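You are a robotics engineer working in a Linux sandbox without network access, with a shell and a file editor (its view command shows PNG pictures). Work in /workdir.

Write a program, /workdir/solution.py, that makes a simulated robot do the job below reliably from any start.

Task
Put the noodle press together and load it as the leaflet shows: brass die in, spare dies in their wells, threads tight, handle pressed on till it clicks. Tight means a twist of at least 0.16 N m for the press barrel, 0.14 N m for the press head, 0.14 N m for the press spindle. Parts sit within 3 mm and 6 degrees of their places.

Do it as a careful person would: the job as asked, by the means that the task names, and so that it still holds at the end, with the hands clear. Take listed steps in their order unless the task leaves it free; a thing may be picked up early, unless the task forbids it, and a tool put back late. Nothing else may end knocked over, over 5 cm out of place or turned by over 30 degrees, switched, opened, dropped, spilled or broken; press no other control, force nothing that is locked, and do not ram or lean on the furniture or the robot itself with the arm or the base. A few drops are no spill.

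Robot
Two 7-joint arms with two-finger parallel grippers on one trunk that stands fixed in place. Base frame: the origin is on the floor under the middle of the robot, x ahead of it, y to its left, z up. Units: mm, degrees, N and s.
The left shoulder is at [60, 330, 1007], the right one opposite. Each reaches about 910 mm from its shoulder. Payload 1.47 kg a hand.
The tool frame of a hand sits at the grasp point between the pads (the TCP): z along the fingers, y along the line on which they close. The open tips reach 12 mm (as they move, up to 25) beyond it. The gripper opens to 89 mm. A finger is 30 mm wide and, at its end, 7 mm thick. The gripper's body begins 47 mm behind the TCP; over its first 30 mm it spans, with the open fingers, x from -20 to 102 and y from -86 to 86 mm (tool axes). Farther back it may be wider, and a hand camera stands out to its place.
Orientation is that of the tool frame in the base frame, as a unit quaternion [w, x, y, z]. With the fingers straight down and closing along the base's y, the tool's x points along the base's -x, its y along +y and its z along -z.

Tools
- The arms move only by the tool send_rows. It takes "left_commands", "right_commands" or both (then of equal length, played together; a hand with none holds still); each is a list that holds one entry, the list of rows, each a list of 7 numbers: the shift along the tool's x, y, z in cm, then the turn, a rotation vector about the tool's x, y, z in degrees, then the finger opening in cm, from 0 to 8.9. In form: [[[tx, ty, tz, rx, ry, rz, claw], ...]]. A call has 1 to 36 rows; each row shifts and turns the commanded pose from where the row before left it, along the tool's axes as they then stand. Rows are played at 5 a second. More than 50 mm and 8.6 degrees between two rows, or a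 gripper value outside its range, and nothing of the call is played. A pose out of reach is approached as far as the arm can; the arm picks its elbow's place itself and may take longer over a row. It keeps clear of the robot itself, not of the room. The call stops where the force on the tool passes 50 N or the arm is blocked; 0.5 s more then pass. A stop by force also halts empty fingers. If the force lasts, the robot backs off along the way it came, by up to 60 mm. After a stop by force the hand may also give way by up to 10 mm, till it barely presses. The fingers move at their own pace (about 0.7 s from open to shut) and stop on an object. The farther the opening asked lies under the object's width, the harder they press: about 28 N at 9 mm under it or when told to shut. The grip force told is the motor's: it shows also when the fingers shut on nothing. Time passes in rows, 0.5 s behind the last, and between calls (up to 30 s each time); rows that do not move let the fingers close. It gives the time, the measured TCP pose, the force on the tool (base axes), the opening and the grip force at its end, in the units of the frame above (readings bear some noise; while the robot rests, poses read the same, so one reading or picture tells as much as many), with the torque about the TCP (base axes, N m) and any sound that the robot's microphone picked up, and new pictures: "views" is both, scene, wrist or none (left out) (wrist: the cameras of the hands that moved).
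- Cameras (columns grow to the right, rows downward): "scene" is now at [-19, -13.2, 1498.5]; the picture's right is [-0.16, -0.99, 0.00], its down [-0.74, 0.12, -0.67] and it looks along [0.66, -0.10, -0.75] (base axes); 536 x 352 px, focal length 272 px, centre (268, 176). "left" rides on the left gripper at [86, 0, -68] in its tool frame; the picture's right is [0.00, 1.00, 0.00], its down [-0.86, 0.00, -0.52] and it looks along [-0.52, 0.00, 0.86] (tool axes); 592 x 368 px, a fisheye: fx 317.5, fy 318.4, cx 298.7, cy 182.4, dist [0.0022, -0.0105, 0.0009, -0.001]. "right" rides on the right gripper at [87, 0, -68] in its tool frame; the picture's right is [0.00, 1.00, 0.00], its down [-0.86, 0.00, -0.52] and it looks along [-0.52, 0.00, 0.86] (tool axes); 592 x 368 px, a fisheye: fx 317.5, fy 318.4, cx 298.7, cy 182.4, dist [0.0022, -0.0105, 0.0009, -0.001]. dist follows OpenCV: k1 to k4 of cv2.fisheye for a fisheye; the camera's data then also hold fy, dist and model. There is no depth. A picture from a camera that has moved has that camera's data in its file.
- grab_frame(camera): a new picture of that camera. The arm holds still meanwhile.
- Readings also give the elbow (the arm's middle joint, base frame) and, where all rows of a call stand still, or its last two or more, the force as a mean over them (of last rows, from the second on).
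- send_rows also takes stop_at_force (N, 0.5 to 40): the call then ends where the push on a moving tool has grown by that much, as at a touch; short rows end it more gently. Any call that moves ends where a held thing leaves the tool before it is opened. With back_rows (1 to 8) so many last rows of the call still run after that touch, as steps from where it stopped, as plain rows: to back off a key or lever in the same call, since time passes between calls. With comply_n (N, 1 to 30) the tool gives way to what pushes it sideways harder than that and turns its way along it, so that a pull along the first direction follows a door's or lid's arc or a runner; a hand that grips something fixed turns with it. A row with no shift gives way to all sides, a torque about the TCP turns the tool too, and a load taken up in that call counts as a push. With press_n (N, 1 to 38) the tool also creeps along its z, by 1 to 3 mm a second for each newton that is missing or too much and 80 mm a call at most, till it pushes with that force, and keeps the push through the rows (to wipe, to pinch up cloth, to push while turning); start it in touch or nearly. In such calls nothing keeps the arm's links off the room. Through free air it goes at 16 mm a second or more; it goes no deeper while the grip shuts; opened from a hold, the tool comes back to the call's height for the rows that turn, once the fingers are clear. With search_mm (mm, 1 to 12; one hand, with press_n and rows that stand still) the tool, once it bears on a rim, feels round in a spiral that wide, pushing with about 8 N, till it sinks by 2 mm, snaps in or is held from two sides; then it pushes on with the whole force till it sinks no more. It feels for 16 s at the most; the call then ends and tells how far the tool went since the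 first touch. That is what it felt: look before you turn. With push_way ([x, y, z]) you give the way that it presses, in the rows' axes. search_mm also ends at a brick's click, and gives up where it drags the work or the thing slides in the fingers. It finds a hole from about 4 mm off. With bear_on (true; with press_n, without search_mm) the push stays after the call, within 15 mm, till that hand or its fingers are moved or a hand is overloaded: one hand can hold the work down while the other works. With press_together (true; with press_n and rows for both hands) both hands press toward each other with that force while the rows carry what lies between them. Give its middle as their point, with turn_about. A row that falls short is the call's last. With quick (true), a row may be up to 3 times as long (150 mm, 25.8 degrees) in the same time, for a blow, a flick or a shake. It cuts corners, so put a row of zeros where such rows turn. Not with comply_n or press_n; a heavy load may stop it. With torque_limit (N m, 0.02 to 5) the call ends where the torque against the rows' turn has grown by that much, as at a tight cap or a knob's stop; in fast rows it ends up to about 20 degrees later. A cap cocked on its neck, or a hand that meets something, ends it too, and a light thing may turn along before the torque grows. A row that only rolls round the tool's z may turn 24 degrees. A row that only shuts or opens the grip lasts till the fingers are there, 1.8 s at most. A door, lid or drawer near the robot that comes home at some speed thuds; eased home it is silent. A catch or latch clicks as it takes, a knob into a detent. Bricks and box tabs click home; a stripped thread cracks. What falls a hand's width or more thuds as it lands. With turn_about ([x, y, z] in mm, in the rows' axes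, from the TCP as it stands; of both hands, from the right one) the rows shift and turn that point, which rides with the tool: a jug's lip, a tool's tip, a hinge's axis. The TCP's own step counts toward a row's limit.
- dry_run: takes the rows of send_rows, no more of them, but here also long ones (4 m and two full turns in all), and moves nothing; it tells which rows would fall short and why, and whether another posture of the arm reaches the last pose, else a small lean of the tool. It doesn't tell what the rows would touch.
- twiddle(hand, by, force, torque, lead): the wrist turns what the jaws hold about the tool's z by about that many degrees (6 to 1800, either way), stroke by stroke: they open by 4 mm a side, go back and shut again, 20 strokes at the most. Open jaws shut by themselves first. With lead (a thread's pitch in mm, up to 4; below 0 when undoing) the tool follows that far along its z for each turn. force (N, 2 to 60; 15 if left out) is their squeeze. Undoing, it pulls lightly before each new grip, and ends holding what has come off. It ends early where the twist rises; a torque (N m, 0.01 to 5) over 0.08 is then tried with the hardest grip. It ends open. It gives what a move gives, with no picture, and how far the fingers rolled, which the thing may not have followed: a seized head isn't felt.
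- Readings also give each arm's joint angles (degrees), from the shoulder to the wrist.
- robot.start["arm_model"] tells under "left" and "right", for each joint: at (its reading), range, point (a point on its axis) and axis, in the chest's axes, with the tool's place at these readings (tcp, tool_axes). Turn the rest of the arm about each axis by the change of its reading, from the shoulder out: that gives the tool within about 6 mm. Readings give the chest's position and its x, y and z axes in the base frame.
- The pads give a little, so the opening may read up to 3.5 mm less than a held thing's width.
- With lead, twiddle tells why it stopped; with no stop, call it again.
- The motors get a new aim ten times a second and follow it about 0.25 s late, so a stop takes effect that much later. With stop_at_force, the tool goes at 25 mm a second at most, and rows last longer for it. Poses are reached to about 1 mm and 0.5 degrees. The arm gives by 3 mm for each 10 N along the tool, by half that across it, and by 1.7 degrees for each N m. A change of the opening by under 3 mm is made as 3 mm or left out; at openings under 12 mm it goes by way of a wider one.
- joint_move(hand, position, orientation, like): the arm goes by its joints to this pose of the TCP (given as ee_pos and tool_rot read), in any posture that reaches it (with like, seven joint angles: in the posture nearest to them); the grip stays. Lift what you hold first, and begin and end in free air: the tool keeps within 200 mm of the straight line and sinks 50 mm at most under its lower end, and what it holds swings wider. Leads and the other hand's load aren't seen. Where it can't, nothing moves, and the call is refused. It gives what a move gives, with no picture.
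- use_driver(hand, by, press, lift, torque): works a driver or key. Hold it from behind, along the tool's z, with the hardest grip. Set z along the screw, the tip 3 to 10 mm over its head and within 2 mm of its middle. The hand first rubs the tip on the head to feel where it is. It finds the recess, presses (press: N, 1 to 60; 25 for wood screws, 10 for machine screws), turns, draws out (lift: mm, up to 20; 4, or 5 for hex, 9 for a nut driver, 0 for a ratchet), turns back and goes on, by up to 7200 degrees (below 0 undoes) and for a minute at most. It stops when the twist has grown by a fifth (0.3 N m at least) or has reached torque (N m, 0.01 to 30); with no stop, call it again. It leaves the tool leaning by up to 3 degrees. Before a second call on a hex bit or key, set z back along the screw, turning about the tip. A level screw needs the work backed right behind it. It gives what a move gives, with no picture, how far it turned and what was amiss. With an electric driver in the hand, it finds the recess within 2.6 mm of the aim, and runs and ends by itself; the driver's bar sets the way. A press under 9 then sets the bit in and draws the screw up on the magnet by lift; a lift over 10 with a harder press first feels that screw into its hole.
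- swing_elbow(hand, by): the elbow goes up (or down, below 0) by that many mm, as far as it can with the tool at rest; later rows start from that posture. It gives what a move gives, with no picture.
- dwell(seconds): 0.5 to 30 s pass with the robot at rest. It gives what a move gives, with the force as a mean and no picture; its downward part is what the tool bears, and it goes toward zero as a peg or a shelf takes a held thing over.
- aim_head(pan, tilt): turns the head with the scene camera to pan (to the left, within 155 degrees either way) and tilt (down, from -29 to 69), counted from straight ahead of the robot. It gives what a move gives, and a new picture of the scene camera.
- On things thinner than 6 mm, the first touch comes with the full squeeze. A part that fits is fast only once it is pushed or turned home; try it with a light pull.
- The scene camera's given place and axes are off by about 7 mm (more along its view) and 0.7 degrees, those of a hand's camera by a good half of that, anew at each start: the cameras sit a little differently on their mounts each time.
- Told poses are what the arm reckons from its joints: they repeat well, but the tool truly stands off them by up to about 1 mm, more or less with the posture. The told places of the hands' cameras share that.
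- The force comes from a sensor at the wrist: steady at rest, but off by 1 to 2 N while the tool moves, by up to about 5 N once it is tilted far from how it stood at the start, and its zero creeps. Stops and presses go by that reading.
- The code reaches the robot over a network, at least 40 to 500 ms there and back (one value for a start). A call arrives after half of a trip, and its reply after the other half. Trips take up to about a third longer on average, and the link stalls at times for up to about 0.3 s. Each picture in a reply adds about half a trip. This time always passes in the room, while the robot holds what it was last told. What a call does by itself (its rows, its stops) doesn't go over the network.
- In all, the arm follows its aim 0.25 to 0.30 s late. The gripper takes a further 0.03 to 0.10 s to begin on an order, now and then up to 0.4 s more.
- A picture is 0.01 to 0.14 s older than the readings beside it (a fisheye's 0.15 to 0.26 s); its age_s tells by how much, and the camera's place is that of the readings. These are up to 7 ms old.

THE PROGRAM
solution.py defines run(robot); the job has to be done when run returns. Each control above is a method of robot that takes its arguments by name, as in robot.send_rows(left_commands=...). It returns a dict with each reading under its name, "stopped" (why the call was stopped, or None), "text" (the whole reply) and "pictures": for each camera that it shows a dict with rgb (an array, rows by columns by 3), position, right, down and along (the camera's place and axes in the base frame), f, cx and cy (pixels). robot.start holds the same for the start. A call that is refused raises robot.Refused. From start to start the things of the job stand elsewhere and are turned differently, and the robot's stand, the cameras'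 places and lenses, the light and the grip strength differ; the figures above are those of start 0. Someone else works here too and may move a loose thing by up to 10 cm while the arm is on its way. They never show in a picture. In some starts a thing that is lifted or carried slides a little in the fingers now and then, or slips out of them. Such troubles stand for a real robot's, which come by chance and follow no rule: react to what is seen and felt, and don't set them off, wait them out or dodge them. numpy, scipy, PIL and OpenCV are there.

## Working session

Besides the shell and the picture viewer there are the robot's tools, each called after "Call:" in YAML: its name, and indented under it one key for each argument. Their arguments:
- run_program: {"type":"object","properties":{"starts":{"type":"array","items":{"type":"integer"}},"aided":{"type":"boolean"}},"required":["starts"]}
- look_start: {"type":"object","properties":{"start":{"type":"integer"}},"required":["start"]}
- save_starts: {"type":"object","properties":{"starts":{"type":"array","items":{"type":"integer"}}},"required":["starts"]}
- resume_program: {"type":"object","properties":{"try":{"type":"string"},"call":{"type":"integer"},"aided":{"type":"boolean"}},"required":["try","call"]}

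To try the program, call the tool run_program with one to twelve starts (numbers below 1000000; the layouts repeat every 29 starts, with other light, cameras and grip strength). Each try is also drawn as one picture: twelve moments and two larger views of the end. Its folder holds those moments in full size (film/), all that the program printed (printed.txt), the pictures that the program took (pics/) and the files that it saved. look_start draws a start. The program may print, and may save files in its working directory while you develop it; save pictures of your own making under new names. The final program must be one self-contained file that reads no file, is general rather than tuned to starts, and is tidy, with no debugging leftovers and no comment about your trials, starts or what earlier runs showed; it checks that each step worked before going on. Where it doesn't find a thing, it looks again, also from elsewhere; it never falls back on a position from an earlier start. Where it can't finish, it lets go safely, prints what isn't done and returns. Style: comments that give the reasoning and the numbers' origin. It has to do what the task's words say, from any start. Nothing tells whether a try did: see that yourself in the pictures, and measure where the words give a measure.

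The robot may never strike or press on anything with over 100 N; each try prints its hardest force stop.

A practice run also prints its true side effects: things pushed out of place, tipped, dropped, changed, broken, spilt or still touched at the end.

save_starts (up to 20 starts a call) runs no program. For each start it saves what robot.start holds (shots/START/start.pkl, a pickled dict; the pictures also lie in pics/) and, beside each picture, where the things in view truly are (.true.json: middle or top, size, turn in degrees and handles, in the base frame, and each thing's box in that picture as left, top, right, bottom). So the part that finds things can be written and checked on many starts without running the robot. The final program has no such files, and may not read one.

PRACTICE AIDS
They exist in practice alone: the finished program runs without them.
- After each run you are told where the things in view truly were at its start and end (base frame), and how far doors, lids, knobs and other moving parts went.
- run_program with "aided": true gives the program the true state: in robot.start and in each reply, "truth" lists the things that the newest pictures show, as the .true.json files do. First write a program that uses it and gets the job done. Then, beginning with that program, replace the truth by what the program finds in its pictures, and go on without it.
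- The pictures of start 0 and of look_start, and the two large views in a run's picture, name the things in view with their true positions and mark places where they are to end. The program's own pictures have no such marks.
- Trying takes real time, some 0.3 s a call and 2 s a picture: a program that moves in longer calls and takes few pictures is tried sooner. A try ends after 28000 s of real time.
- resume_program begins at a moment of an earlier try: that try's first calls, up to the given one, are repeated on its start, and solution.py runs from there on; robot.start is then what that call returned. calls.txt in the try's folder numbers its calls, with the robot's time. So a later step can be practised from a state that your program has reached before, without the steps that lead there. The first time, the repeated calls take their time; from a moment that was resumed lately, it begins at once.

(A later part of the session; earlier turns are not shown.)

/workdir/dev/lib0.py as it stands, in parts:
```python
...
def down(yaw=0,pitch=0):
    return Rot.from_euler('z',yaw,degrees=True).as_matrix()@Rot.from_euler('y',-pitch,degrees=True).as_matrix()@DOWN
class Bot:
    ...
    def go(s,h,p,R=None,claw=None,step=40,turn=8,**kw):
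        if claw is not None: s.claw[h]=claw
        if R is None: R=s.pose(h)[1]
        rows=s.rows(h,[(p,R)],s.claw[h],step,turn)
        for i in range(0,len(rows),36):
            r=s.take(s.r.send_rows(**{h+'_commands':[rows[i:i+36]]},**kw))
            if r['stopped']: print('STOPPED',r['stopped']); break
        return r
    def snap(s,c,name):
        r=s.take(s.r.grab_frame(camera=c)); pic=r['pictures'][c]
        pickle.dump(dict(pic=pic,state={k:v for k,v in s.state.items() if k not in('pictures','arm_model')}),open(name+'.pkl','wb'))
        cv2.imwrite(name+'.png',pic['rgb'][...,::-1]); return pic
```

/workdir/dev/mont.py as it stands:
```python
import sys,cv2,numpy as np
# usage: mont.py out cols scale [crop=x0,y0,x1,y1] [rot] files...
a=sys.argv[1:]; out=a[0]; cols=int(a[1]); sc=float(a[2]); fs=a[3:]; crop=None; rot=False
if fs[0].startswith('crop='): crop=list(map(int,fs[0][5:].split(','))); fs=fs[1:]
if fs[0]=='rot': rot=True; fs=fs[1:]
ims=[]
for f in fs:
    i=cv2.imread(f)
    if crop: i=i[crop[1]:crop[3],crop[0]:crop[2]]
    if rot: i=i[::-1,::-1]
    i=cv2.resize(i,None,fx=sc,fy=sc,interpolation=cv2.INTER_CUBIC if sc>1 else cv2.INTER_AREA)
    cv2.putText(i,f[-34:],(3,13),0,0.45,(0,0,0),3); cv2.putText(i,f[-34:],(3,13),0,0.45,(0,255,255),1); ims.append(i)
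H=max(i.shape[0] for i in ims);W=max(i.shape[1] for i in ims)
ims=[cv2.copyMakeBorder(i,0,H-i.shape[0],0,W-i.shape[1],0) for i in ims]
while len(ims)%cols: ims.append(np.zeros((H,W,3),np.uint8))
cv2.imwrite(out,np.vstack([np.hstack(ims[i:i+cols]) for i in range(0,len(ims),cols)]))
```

```bash
cd /workdir/runs/005_start24; grep -v STOPPED printed.txt | cut -c1-175 | head -70;  python3 ../../dev/mont.py /tmp/m.png 3 1.1 rot st_side.png st_side1.png st_top0.png st_top1.png st_top2.png sp_side.png ba_side.png he_side.png he_top.png fing46.png fing22.png fing0.png
```

```text
g89 t 3.0 [540.0, -128.8, 768.3] [-0.001, -0.003, 1.0, 0.0] F [0.0, 0.2, -0.3] T [-0.02, 0.0, 0.0] gap 88.8 0.1 | None | {}
dw t 4.6 [540.3, -129.3, 768.5] [0.0, -0.003, 1.0, 0.0] F [0.0, 0.2, -0.2] T [-0.03, 0.0, 0.0] gap 88.8 0.1 | None | {}
touch t 9.8 [540.0, -129.2, 747.4] [-0.001, 0.001, 1.0, 0.0] F [-0.3, -0.1, 0.1] T [0.01, -0.05, 0.01] gap 88.8 0.0 | stopped in row 23 (right hand): the force on the tool cha
t: 9.8
left_ee_pos: [449.7, 110.4, 1025.8]
left_tool_rot: [0.0, 0.0, 1.0, 0.0]
left_contact_force: [0.3, -0.1, -0.2]
left_torque: [0.01, 0.04, 0.0]
left_finger_gap: 88.8
left_finger_force: 0.1
left_joint angles: [32.1, -6.0, -2.6, 113.8, -0.3, 72.2, -150.3]
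left_elbow: [79.1, 321.1, 1304.0]
right_ee_pos: [540.0, -129.2, 747.4]
right_tool_rot: [-0.001, 0.001, 1.0, 0.0]
right_contact_force: [-0.3, -0.1, 0.1]
right_torque: [0.01, -0.05, 0.01]
right_finger_gap: 88.8
right_finger_force: 0.0
right_joint angles: [152.7, -46.9, -125.7, 113.1, -52.1, 48.7, -123.4]
right_elbow: [288.1, -400.1, 1185.0]
right joints allow a turn about the tool's z of: [310.0, -60.0]
chest position: [-0.0, -0.3, 1007.0]
chest axes: [[1.0, 0.0, 0.0], [0.0, 1.0, 0.0], [0.0, 0.0, 1.0]]
head pan, tilt: [-7.1, 48.4]
stopped in row 23 (right hand): the force on the tool changed by as much as was asked; the commanded pose now lies on the row's line, as far along as the tool got
dw t 11.4 [540.1, -129.1, 747.5] [-0.001, 0.001, 1.0, 0.0] F [0.0, -0.1, -0.1] T [0.02, 0.02, 0.01] gap 88.8 0.0 | None | {}
g70 t 13.2 [540.0, -129.9, 768.7] [-0.001, -0.004, 1.0, 0.0] F [0.2, 0.3, 0.2] T [-0.03, 0.03, 0.01] gap 70.0 0.1 | None | {}
dw t 14.7 [539.9, -130.0, 768.6] [-0.001, -0.003, 1.0, 0.0] F [0.1, 0.1, -0.1] T [-0.01, 0.01, 0.01] gap 70.0 0.0 | None | {}
touch t 18.9 [540.6, -129.7, 753.8] [0.0, -0.003, 1.0, 0.0] F [0.2, 0.1, 0.4] T [-0.03, -0.01, -0.01] gap 70.0 0.1 | stopped in row 18 (right hand): the force on the tool chan
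dw t 20.4 [540.6, -129.7, 753.9] [0.0, 0.001, 1.0, 0.0] F [0.0, 0.5, 0.0] T [-0.07, 0.01, 0.01] gap 70.0 0.0 | None | {}
g56 t 22.6 [539.8, -130.2, 768.2] [0.002, 0.002, 1.0, 0.001] F [0.0, 0.3, 0.2] T [-0.04, -0.01, 0.01] gap 56.0 0.0 | None | {}
dw t 24.1 [539.8, -130.2, 768.2] [0.002, 0.002, 1.0, 0.001] F [-0.3, 0.2, 0.1] T [-0.03, -0.05, 0.01] gap 56.0 0.1 | None | {}
touch t 27.7 [540.2, -130.2, 757.2] [-0.003, 0.002, 1.0, 0.001] F [-0.2, -0.2, 0.7] T [-0.02, 0.0, 0.01] gap 56.0 0.5 | stopped in row 15 (right hand): the force on the tool c
dw t 29.2 [540.3, -130.1, 757.2] [-0.003, 0.002, 1.0, 0.001] F [0.0, 0.2, 0.5] T [-0.06, 0.01, 0.01] gap 56.0 0.1 | None | {}
g46 t 30.9 [540.9, -129.4, 767.4] [-0.003, 0.002, 1.0, -0.004] F [0.2, 0.3, -0.2] T [-0.03, 0.02, 0.01] gap 46.0 0.0 | None | {}
dw t 32.5 [540.8, -129.1, 767.7] [-0.003, 0.002, 1.0, -0.003] F [0.2, 0.4, -0.2] T [-0.05, 0.01, 0.01] gap 46.0 0.0 | None | {}
touch t 35.5 [540.8, -129.8, 759.1] [-0.003, 0.002, 1.0, -0.003] F [0.1, -0.1, 0.4] T [-0.03, 0.0, 0.0] gap 46.0 0.2 | stopped in row 12 (right hand): the force on the tool ch
dw t 37.0 [540.9, -129.6, 759.1] [-0.003, 0.002, 1.0, -0.003] F [0.1, 0.2, 0.1] T [-0.03, 0.02, 0.01] gap 46.0 0.1 | None | {}
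g36 t 38.7 [540.6, -129.8, 768.6] [0.002, 0.002, 1.0, 0.001] F [0.0, 0.1, -0.4] T [-0.01, 0.0, 0.01] gap 36.0 0.0 | None | {}
dw t 40.2 [540.5, -130.0, 768.6] [0.002, 0.002, 1.0, 0.001] F [0.1, 0.5, -0.2] T [-0.07, 0.01, 0.01] gap 36.0 0.2 | None | {}
touch t 43.0 [540.4, -130.2, 759.6] [0.002, 0.002, 1.0, 0.001] F [-0.1, 0.2, 0.5] T [-0.04, -0.01, 0.01] gap 36.0 0.1 | stopped in row 11 (right hand): the force on the tool c
dw t 44.5 [540.4, -130.2, 759.6] [0.002, 0.002, 1.0, 0.001] F [0.2, 0.1, 0.3] T [-0.02, 0.02, 0.01] gap 36.0 0.0 | None | {}
g22 t 46.7 [540.3, -129.9, 767.8] [-0.002, -0.002, 1.0, 0.001] F [-0.5, 0.6, 0.2] T [-0.09, -0.09, 0.01] gap 22.0 0.1 | None | {}
dw t 48.2 [540.3, -129.9, 767.8] [-0.002, -0.002, 1.0, 0.001] F [-0.1, 0.6, 0.1] T [-0.09, -0.03, 0.01] gap 22.0 0.0 | None | {}
touch t 50.8 [540.4, -130.1, 760.5] [0.002, 0.002, 1.0, 0.001] F [0.1, 0.2, 0.2] T [-0.04, 0.0, 0.01] gap 22.0 0.0 | stopped in row 10 (right hand): the force on the tool chan
dw t 52.4 [540.3, -130.1, 760.5] [0.002, 0.002, 1.0, 0.001] F [0.1, -0.1, 0.3] T [0.01, 0.01, 0.01] gap 22.0 0.0 | None | {}
g0 t 54.5 [539.5, -129.8, 768.4] [0.003, 0.002, 1.0, 0.002] F [0.2, 0.3, 0.0] T [-0.05, 0.03, 0.01] gap 0.0 22.4 | None | {}
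dw t 56.1 [539.5, -129.8, 768.4] [0.003, 0.002, 1.0, 0.002] F [0.1, 0.4, -0.2] T [-0.06, 0.02, 0.01] gap 0.0 22.7 | None | {}
touch t 58.9 [539.5, -129.5, 759.6] [0.003, 0.002, 1.0, 0.002] F [0.3, -0.1, 0.6] T [0.0, 0.04, 0.01] gap 0.0 22.6 | stopped in row 11 (right hand): the force on the tool chan
dw t 60.4 [539.5, -129.4, 759.6] [0.003, 0.002, 1.0, 0.002] F [0.1, 0.2, 0.2] T [-0.04, 0.01, 0.01] gap 0.0 23.2 | None | {}
zero t 63.0 [539.9, -129.8, 850.1] [0.002, 0.002, 1.0, 0.002] F [0.0, 0.4, -0.4] T [-0.06, 0.0, 0.0] gap 88.8 0.0 | None | {}
zero t 63.9 [539.9, -129.8, 850.1] [0.002, 0.002, 1.0, 0.002] F [0.2, 0.4, -0.1] T [-0.05, 0.03, 0.0] gap 88.8 0.1 | None | {}
zero t 64.7 [539.9, -129.9, 850.1] [0.002, 0.002, 1.0, 0.002] F [0.1, 0.4, -0.2] T [-0.05, 0.01, 0.0] gap 88.8 0.0 | None | {}
zero t 65.5 [539.9, -129.8, 850.1] [0.002, 0.002, 1.0, 0.002] F [0.1, 0.4, -0.5] T [-0.06, 0.01, 0.01] gap 88.8 0.1 | None | {}
0.3mm t 66.3 [539.9, -129.9, 850.1] [0.002, 0.002, 1.0, 0.002] F [-0.2, 0.0, -0.5] T [0.01, -0.03, 0.0] gap 88.8 0.1 | None | {}
0.3mm t 67.1 [539.9, -129.8, 850.1] [0.002, 0.002, 1.0, 0.002] F [-0.1, 0.1, -0.2] T [-0.01, -0.01, 0.0] gap 88.8 0.0 | None | {}
0.3mm t 67.9 [538.8, -129.6, 850.1] [0.002, 0.002, 1.0, 0.002] F [-0.1, 0.3, -0.1] T [-0.04, -0.02, 0.01] gap 88.8 0.0 | None | {}
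0.3mm t 68.7 [538.9, -129.6, 850.1] [0.002, 0.002, 1.0, 0.002] F [-0.1, 0.4, -0.1] T [-0.06, -0.01, 0.01] gap 88.8 0.1 | None | {}
flange t 82.1 [669.8, -47.1, 805.8] [0.0, -0.001, 1.0, -0.001] F [-0.1, 0.1, 0.8] T [-0.03, -0.02, 0.01] gap 70.0 0.3 | stopped in row 19 (right hand): the force on the tool c
grip neck t 84.4 [669.4, -46.9, 810.0] [0.001, -0.001, 1.0, 0.003] F [-0.2, 0.7, 2.8] T [-0.46, 0.0, 0.11] gap 56.0 28.4 | None | {}
dw t 86.0 [669.4, -46.9, 809.9] [0.001, -0.001, 1.0, 0.003] F [-0.2, 0.6, 3.0] T [-0.47, 0.01, 0.04] gap 56.0 28.1 | None | {}
lift t 88.6 [668.8, -47.5, 810.5] [-0.002, 0.001, 1.0, -0.001] F [3.5, 3.0, -13.7] T [0.08, -0.09, -0.05] gap 56.0 27.9 | None | {}
dw t 90.1 [668.6, -47.6, 810.6] [-0.003, 0.0, 1.0, -0.001] F [3.1, 2.2, -13.6] T [0.23, -0.07, -0.03] gap 56.0 27.6 | None | {}
[{'name': 'noodle press stand', 'centre': [669.0, -47.0, 765.0], 'size': [204.0, 124.0, 60.0], 'yaw': -91.0, 'tilt': 0, 'foot_top_z': [735.0, 795.0]}]
lower t 91.2 [668.7, -47.6, 810.7] [-0.005, 0.0, 1.0, -0.001] F [-3.0, 0.2, -13.8] T [-0.16, 0.07, -0.01] gap 56.0 27.6 | None | {}
drag t 92.8 [667.5, -47.8, 811.2] [0.003, 0.001, 1.0, 0.001] F [2.7, 0.8, -16.2] T [-0.13, 0.01, 0.0] gap 56.0 27.4 | None | {}
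dw t 94.4 [667.4, -47.8, 811.2] [0.003, 0.001, 1.0, 0.001] F [2.9, 0.8, -16.2] T [-0.18, -0.01, 0.02] gap 56.0 28.0 | None | {}
```

View /tmp/m.png

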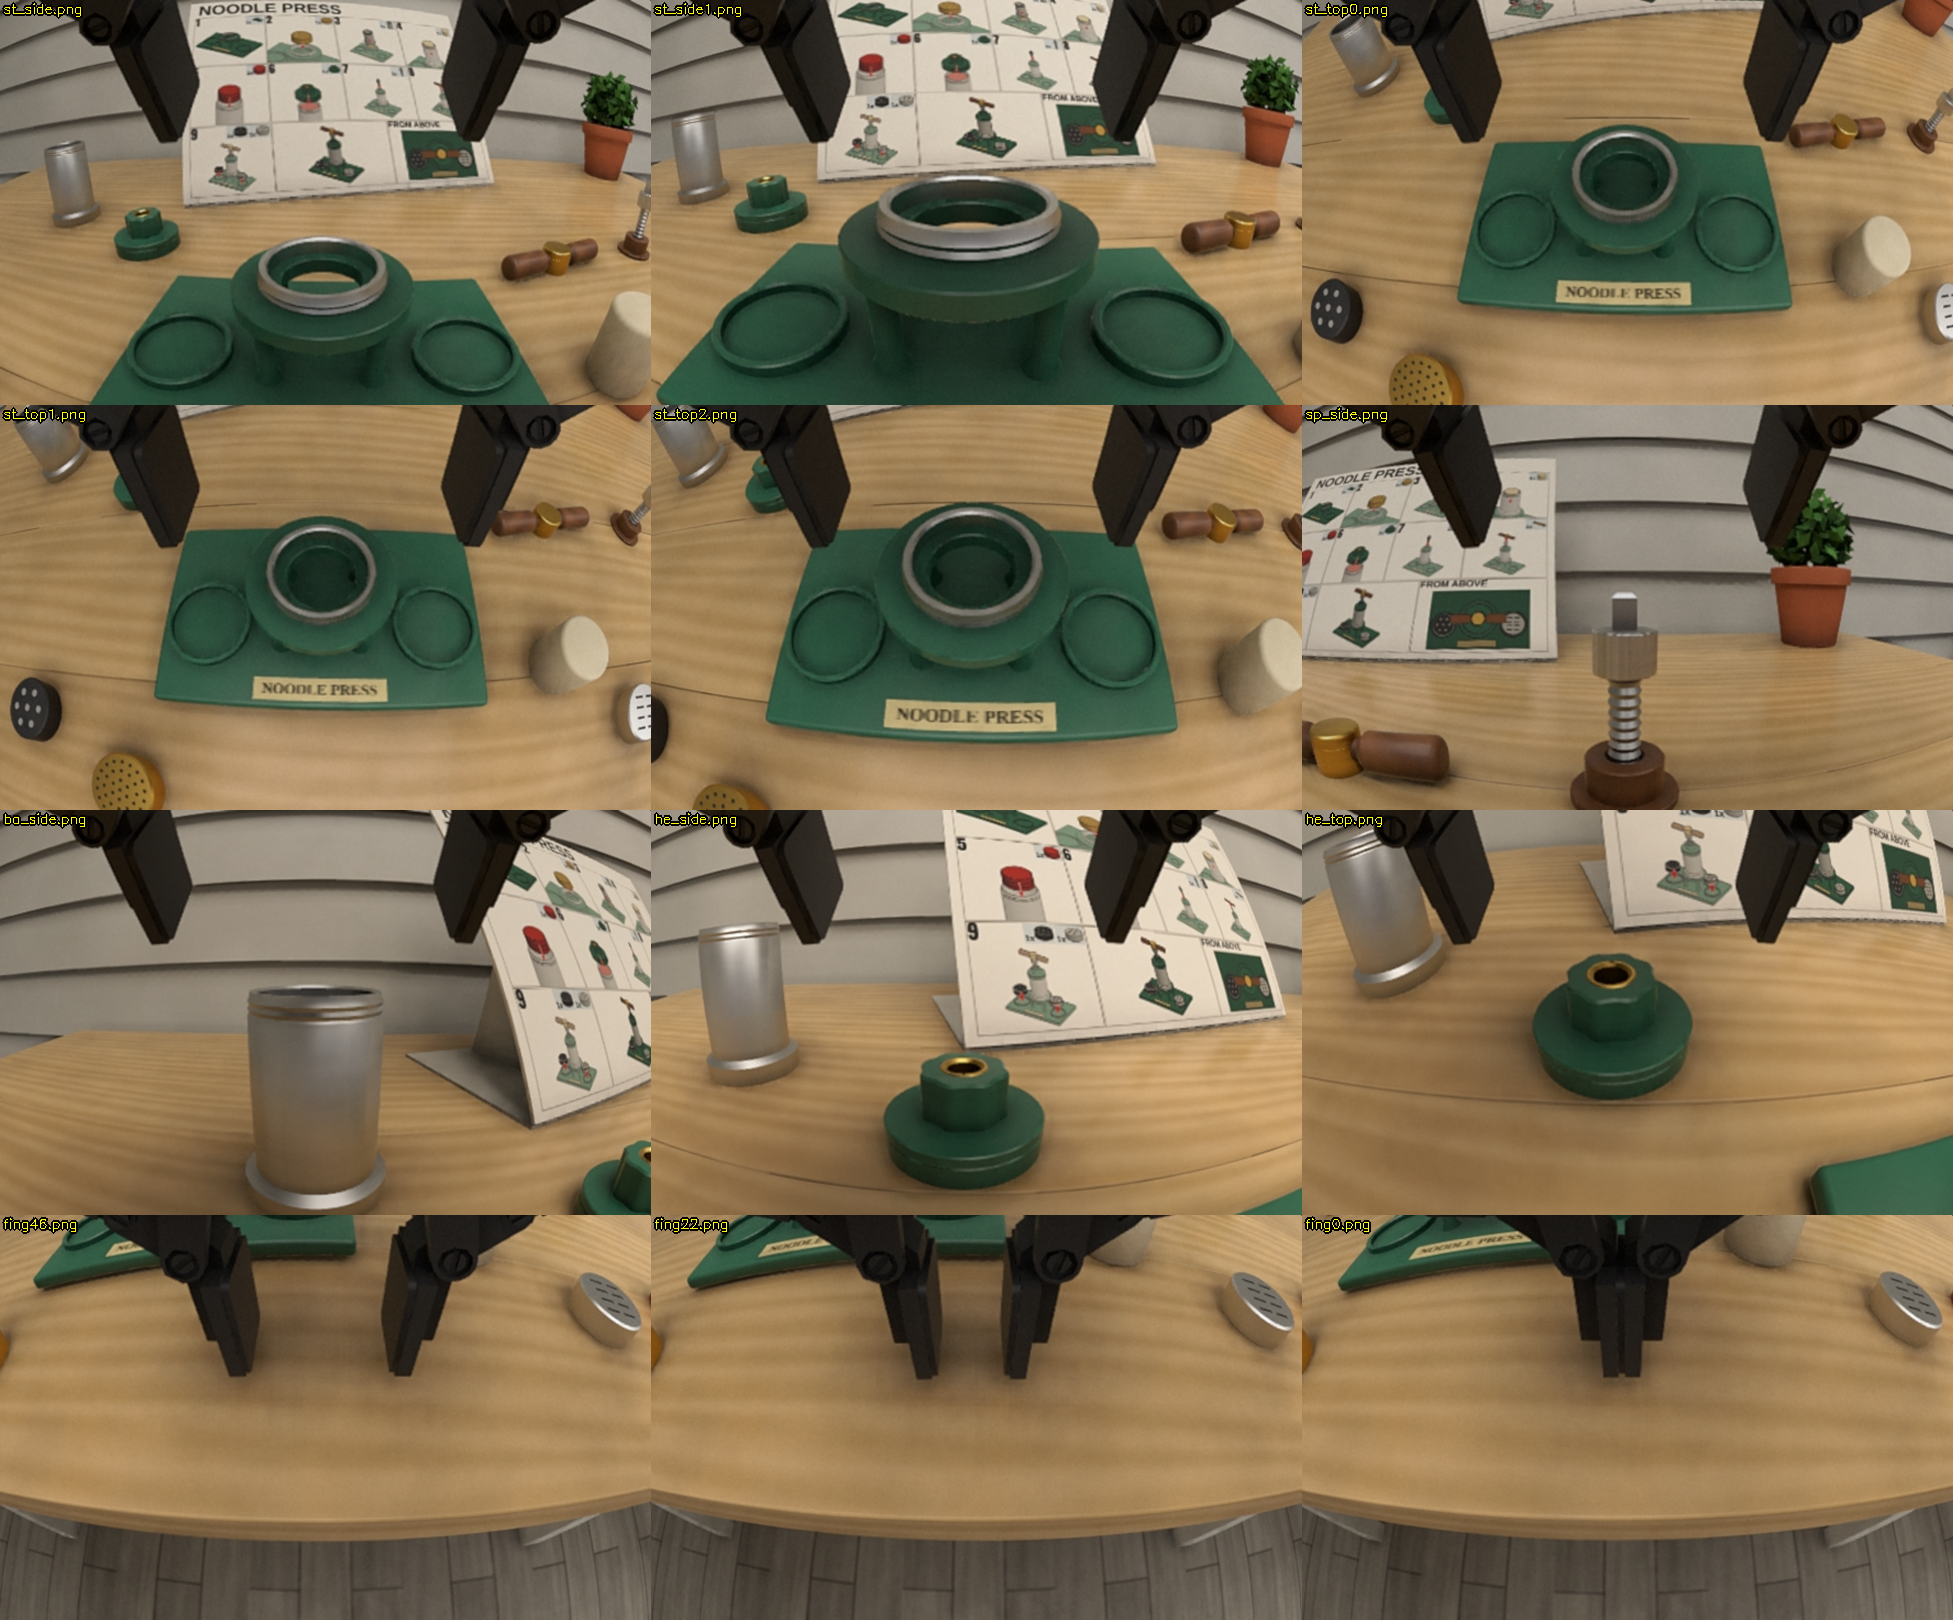

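```bash
cd /workdir/dev; cat > vis0.py <<'E'
import numpy as np, cv2, pickle
from scipy.spatial.transform import Rotation as Rot
from scipy.optimize import least_squares
def rotv(v): return Rot.from_rotvec(v).as_matrix()
class View:
    def __init__(s,pic,mount=np.zeros(6)):
        s.pic=pic; s.img=cv2.GaussianBlur(pic['rgb'].astype(np.float32),(0,0),0.7); s.set(mount)
    def set(s,m):
        p=s.pic; A=np.column_stack([p['right'],p['down'],p['along']])
        s.eye=np.array(p['position'])+A@m[:3]; s.A=A@rotv(np.radians(m[3:]))
    def project(s,P):
        p=s.pic; c=(np.asarray(P,float)-s.eye)@s.A; r=np.hypot(c[...,0],c[...,1])+1e-9; t=np.arctan2(r,c[...,2])
        k=p['dist']; t2=t*t; d=t*(1+t2*(k[0]+t2*(k[1]+t2*(k[2]+t2*k[3]))))/r
        return np.stack([p['cx']+p['f']*d*c[...,0],p['cy']+p['fy']*d*c[...,1]],-1)
    def ray(s,uv):
        p=s.pic; uv=np.asarray(uv,float); x=(uv[...,0]-p['cx'])/p['f']; y=(uv[...,1]-p['cy'])/p['fy']; d=np.hypot(x,y)+1e-9; t=d.copy(); k=p['dist']
        for _ in range(5): t2=t*t; t=d/(1+t2*(k[0]+t2*(k[1]+t2*(k[2]+t2*k[3]))))
        return np.stack([np.sin(t)*x/d,np.sin(t)*y/d,np.cos(t)],-1)@s.A.T
    def at(s,uv,z):
        d=s.ray(uv); return s.eye+d*((z-s.eye[2])/d[...,2])[...,None]
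    def sample(s,uv):
        uv=np.asarray(uv,np.float32); return cv2.remap(s.img,uv[...,0],uv[...,1],cv2.INTER_LINEAR,borderMode=cv2.BORDER_REPLICATE)
def load(f,m=np.zeros(6)):
    d=pickle.load(open(f,'rb')); v=View(d['pic'],m); v.state=d['state']; return v
def unroll(v,c,az,rs,zs,sc=8):
    """picture on the vertical plane through c that faces the camera"""
    d=np.array(c[:2])-v.eye[:2]; d/=np.linalg.norm(d); n=np.array([d[1],-d[0],0])
    r=np.arange(rs[0],rs[1],1/sc); z=np.arange(zs[1],zs[0],-1/sc)
    P=np.array([c[0],c[1],0])+r[None,:,None]*n+z[:,None,None]*np.array([0,0,1.])
    uv=v.project(P).astype(np.float32); return cv2.remap(v.pic['rgb'],uv[...,0],uv[...,1],cv2.INTER_CUBIC)[...,::-1].copy()
def draw(v,rings,box,sc=4,col=(0,255,255)):
    im=cv2.resize(v.pic['rgb'][...,::-1],None,fx=sc,fy=sc,interpolation=cv2.INTER_CUBIC)
    a=np.linspace(0,2*np.pi,60)
    for x,y,z,r in rings:
        uv=(v.project(np.c_[x+r*np.cos(a),y+r*np.sin(a),z+0*a])+.5)*sc-.5
        for u in uv: cv2.circle(im,(int(round(u[0])),int(round(u[1]))),1,col,-1)
    return im[box[1]*sc:box[3]*sc,box[0]*sc:box[2]*sc][::-1,::-1]
E
cat > ex3.py <<'E'
def run(robot):
    b=Bot(robot)
    T={t['name']:np.array(t['centre']) for t in robot.start['truth']}
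    # right hand seen by the left camera
    b.go('right',[520,-120,900],down(),claw=46)
    b.go('left',[520,200,1050],down(-90,0))
    b.go('left',[600,130,1060],down(-90,55)); b.snap('left','hand_y')
    b.go('right',[520,-120,900],down(90),claw=46); b.snap('left','hand_x')
    b.go('right',[520,-120,900],down(90),claw=89); b.snap('left','hand_x89')
    b.go('left',[450,350,1050],down(-90,0))
    h='right'; c=T['noodle press stand']
    for i,(d,yaw,lean) in enumerate([((0,0,860),90,0),((0,0,850),135,0),((0,0,850),200,0),((0,0,850),200,-20),((-30,0,830),200,-20),((0,0,900),200,-20),((0,0,850),250,-20),((0,0,850),150,-20),((0,0,850),290,0)]):
        r=b.go(h,[c[0]+d[0],c[1]+d[1],d[2]],down(yaw,lean)); print(r[h+'_ee_pos'],r[h+'_joint angles'],r["right joints allow a turn about the tool's z of"])
        b.snap(h,f'cal{i}')
    b.go(h,[600,-200,900],down(190,0)); b.snap(h,'sur0')
    b.go(h,[650,-250,1000],down(190,-25)); b.snap(h,'sur1')
    for n,k,top in [('press spindle','sp',811),('press handle','ha',755),('silver die','si',753),('press piston','pi',759),('dough roll','do',779)]:
        c=T[n]
        b.go(h,[c[0],c[1],880],down(190,-15))
        b.go(h,[c[0],c[1],top+35],down(190,-15)); b.snap(h,k+'0')
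        b.go(h,[c[0],c[1],top+35],down(140,-15)); b.snap(h,k+'1')
        b.go(h,[c[0],c[1],880],down(190,-15))
    b.snap('scene','scene')
E
cat lib0.py ex3.py > ../solution.py
```

```text
(no output)
```

Call:
run_program:
  starts: [24]
  aided: true

```text
start 24: the program ran to its end; ended at 72 s after 62 calls; force stops 0; side effects: none; picture: runs/006_start24/film.png
truly, at the start (base frame, mm): noodle press stand middle [670.0, -47.0, 765.0], turned -91.0 degrees; brass die middle [552.0, 72.0, 744.0], turned -122.0 degrees; dough roll middle [630.0, -209.0, 757.0], turned -82.0 degrees; press piston middle [608.0, -402.0, 747.0], turned -64.0 degrees; silver die middle [581.0, -291.0, 744.0], turned -94.0 degrees; black die middle [591.0, 163.0, 744.0], turned -88.0 degrees; press barrel middle [863.0, 252.0, 780.0], turned -111.0 degrees; press head middle [800.0, 113.0, 751.0], turned -85.0 degrees; press spindle middle [765.0, -365.0, 773.0], turned -90.0 degrees; press handle middle [753.0, -237.0, 745.0], turned -79.0 degrees
truly, at the end (base frame, mm): noodle press stand middle [670.0, -47.0, 765.0], turned -91.0 degrees; brass die middle [552.0, 72.0, 744.0], turned -122.0 degrees; dough roll middle [630.0, -209.0, 757.0], turned -82.0 degrees; press piston middle [608.0, -402.0, 747.0], turned -64.0 degrees; silver die middle [581.0, -291.0, 744.0], turned -94.0 degrees; black die middle [591.0, 163.0, 744.0], turned -88.0 degrees; press barrel middle [863.0, 252.0, 780.0], turned -111.0 degrees; press head middle [800.0, 113.0, 751.0], turned -85.0 degrees; press spindle middle [765.0, -365.0, 773.0], turned -90.0 degrees; press handle middle [753.0, -237.0, 745.0], turned -79.0 degrees; leaflet middle [1038.0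, -68.0, 868.0], turned -77.0 degrees
[519.7, -121.1, 898.7] [144.2, -95.3, -66.0, 107.9, -87.1, 114.7, -175.4] [350.0, 0.0]
[519.9, -120.6, 897.8] [146.7, -100.3, -62.2, 107.8, -91.3, 119.7, -175.4] [350.0, 0.0]
[519.9, -120.5, 897.9] [146.7, -100.2, -62.2, 107.8, -91.3, 119.7, -175.3] [350.0, 0.0]
[519.9, -120.5, 897.9] [146.7, -100.2, -62.2, 107.8, -91.3, 119.7, -175.3] [350.0, 0.0]
[519.9, -120.5, 897.9] [146.7, -100.2, -62.2, 107.8, -91.3, 119.7, -175.3] [350.0, 0.0]
[519.9, -120.5, 897.9] [146.7, -100.2, -62.2, 107.8, -91.3, 119.7, -175.3] [350.0, 0.0]
[669.5, -47.1, 851.0] [153.6, -98.0, -73.7, 83.8, -94.9, 85.7, -14.6] [190.0, -160.0]
[670.3, -47.4, 849.3] [166.2, -90.0, -78.5, 80.5, -112.3, 103.0, 92.4] [90.0, -270.0]
[670.5, -47.1, 849.0] [171.0, -87.5, -77.9, 61.4, -93.8, 101.9, -58.1] [230.0, -110.0]
```

```bash
cd /workdir/runs/006_start24; python3 ../../dev/mont.py /tmp/m.png 3 1.0 rot hand_y.png hand_x.png hand_x89.png cal6.png cal7.png cal8.png sur0.png sur1.png sp0.png ha0.png si0.png do0.png
```

```text
(no output)
```

View /tmp/m.png

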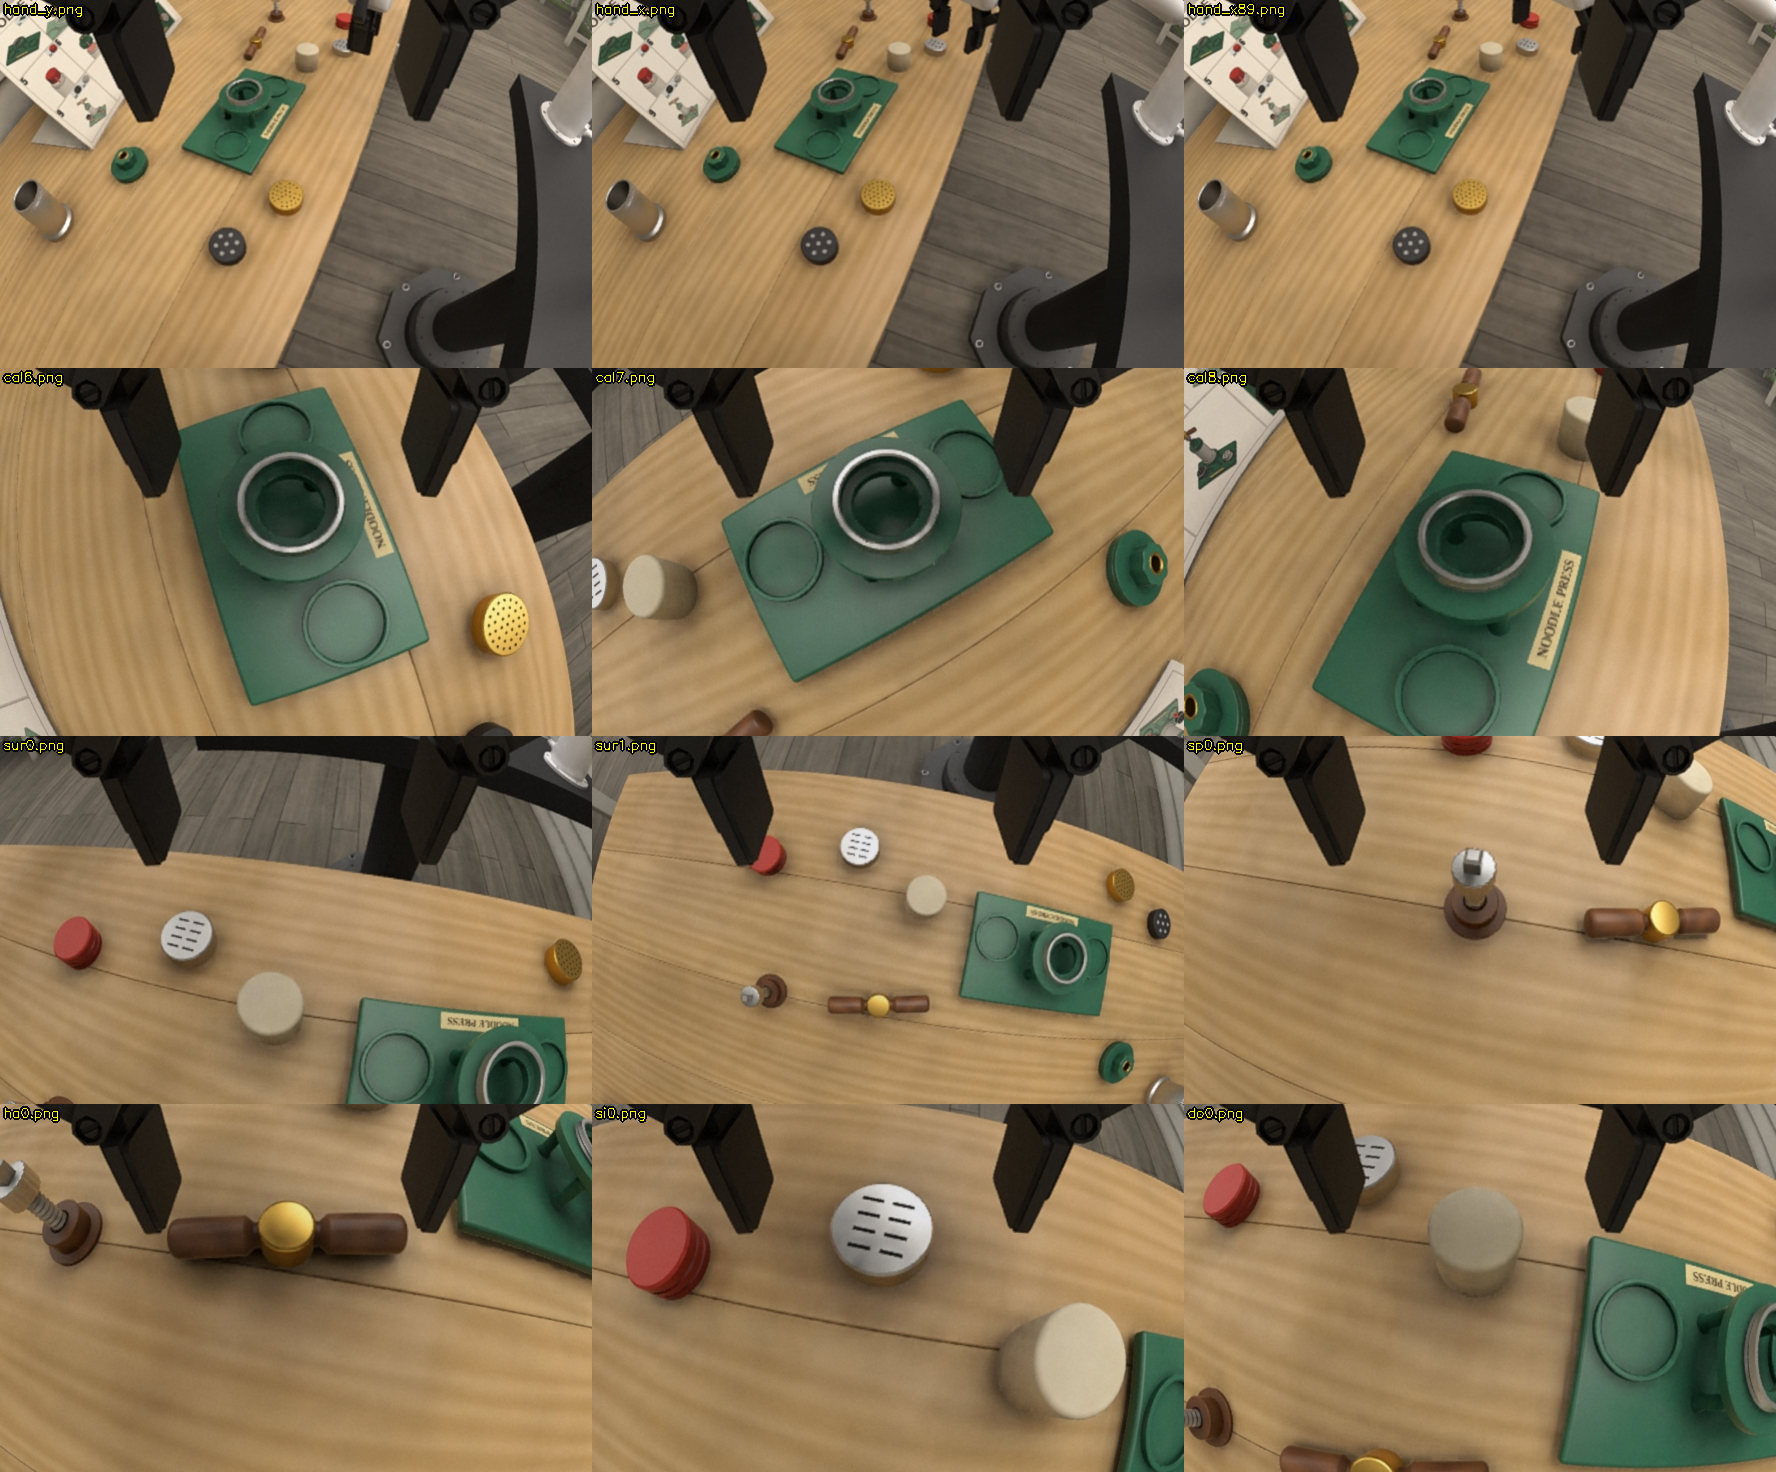

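View /workdir/runs/006_start24/film.png

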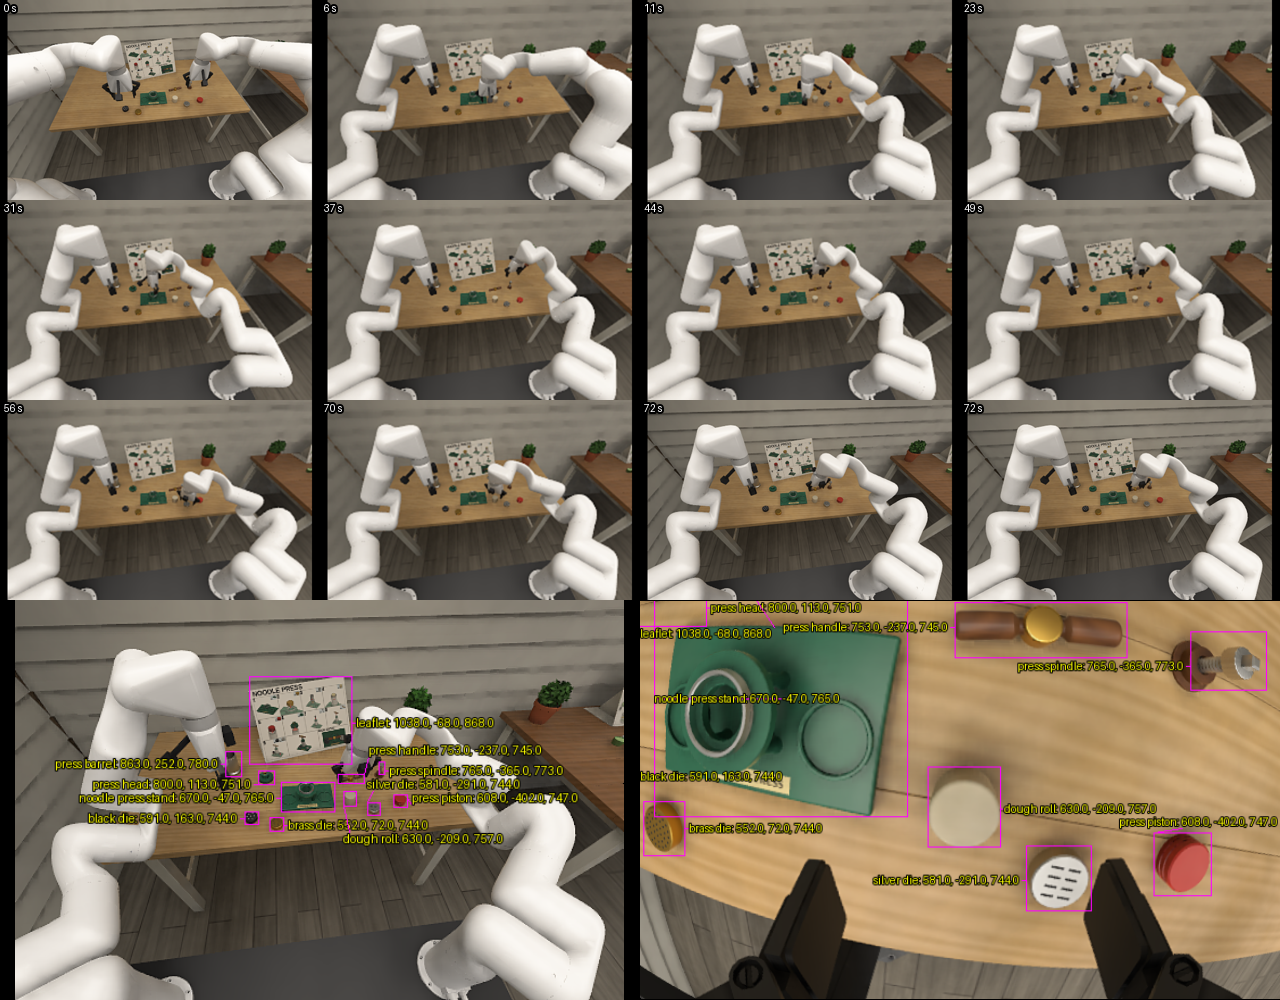

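```bash
cd /workdir/dev; cat > geo1.py <<'E'
from vis0 import *
R5='../runs/005_start24/'; R6='../runs/006_start24/'
fs=[R6+f'cal{i}.pkl' for i in (6,7,8)]+[R5+n+'.pkl' for n in('st_top0','st_top1','st_top2')]
vs=[load(f) for f in fs]
# ridge of the steel ring (top face), greyness feature
a=np.linspace(0,2*np.pi,72,endpoint=False)
def ring(c,r): return np.c_[c[0]+r*np.cos(a),c[1]+r*np.sin(a),c[2]+0*a]
x=np.r_[np.zeros(6),670,-47,795,24.5]
for it,Rg in enumerate([12,8,4,3,2]):
    obs=[]
    for k,v in enumerate(vs):
        v.set(x[:6]); c=x[6:9].copy()
        uv=v.project(ring(c,x[9])); n=v.project(ring(c,x[9]+.1))-uv; n/=np.linalg.norm(n,axis=1)[:,None]
        s=np.arange(-Rg,Rg+.01,.25); col=v.sample(uv[:,None]+s[None,:,None]*n[:,None])[...,0]
        g=np.gradient(col,axis=1); j=g.argmax(1); obs.append((uv+s[j][:,None]*n,n))
    def res(x):
        out=[]
        for k,(v,(q,n)) in enumerate(zip(vs,obs)):
            v.set(x[:6]); c=x[6:9].copy()
            out.append(((v.project(ring(c,x[9]))-q)*n).sum(1))
        return np.r_[np.concatenate(out),x[:3]/4,x[3:6]/.4]
    r=least_squares(res,x,loss='soft_l1',f_scale=.5); x=r.x; print(x.round(2),np.abs(r.fun).mean())
print(np.abs(r.fun[:-6]).reshape(len(vs),-1).mean(1))
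np.save('mount24r.npy',x[:6])
E
python3 geo1.py
```

```text
[-4.1500e+00  3.1500e+00  1.8800e+00  5.7000e-01  1.5900e+00 -5.0000e-02
  6.7012e+02 -4.6050e+01  7.9446e+02  2.3160e+01] 1.3498482676041261
[-4.3800e+00  1.4500e+00  4.0000e-01  2.7000e-01  1.6000e+00 -7.0000e-02
  6.7017e+02 -4.5970e+01  7.9331e+02  2.3660e+01] 0.6520351741137561
[-4.3600e+00  1.8200e+00  3.6000e-01  3.4000e-01  1.5900e+00 -7.0000e-02
  6.7018e+02 -4.5940e+01  7.9358e+02  2.3610e+01] 0.6454750300374131
[-4.3700e+00  1.5400e+00  4.6000e-01  3.0000e-01  1.5800e+00 -9.0000e-02
  6.7021e+02 -4.5970e+01  7.9320e+02  2.3660e+01] 0.6590813290475616
[-4.2200e+00  1.8900e+00  4.7000e-01  3.8000e-01  1.5500e+00 -3.0000e-02
  6.7020e+02 -4.5960e+01  7.9348e+02  2.3600e+01] 0.6256077788206814
[0.69777739 0.90870476 0.47130226 0.41367404 0.77453943 0.44897024]
```

```bash
cd /workdir/runs; python3 ../dev/mont.py /tmp/m.png 2 3.2 crop=150,60,450,300 rot 005_start24/st_side1.png 005_start24/st_top2.png 006_start24/cal7.png 005_start24/sp_side.png
```

```text
(no output)
```

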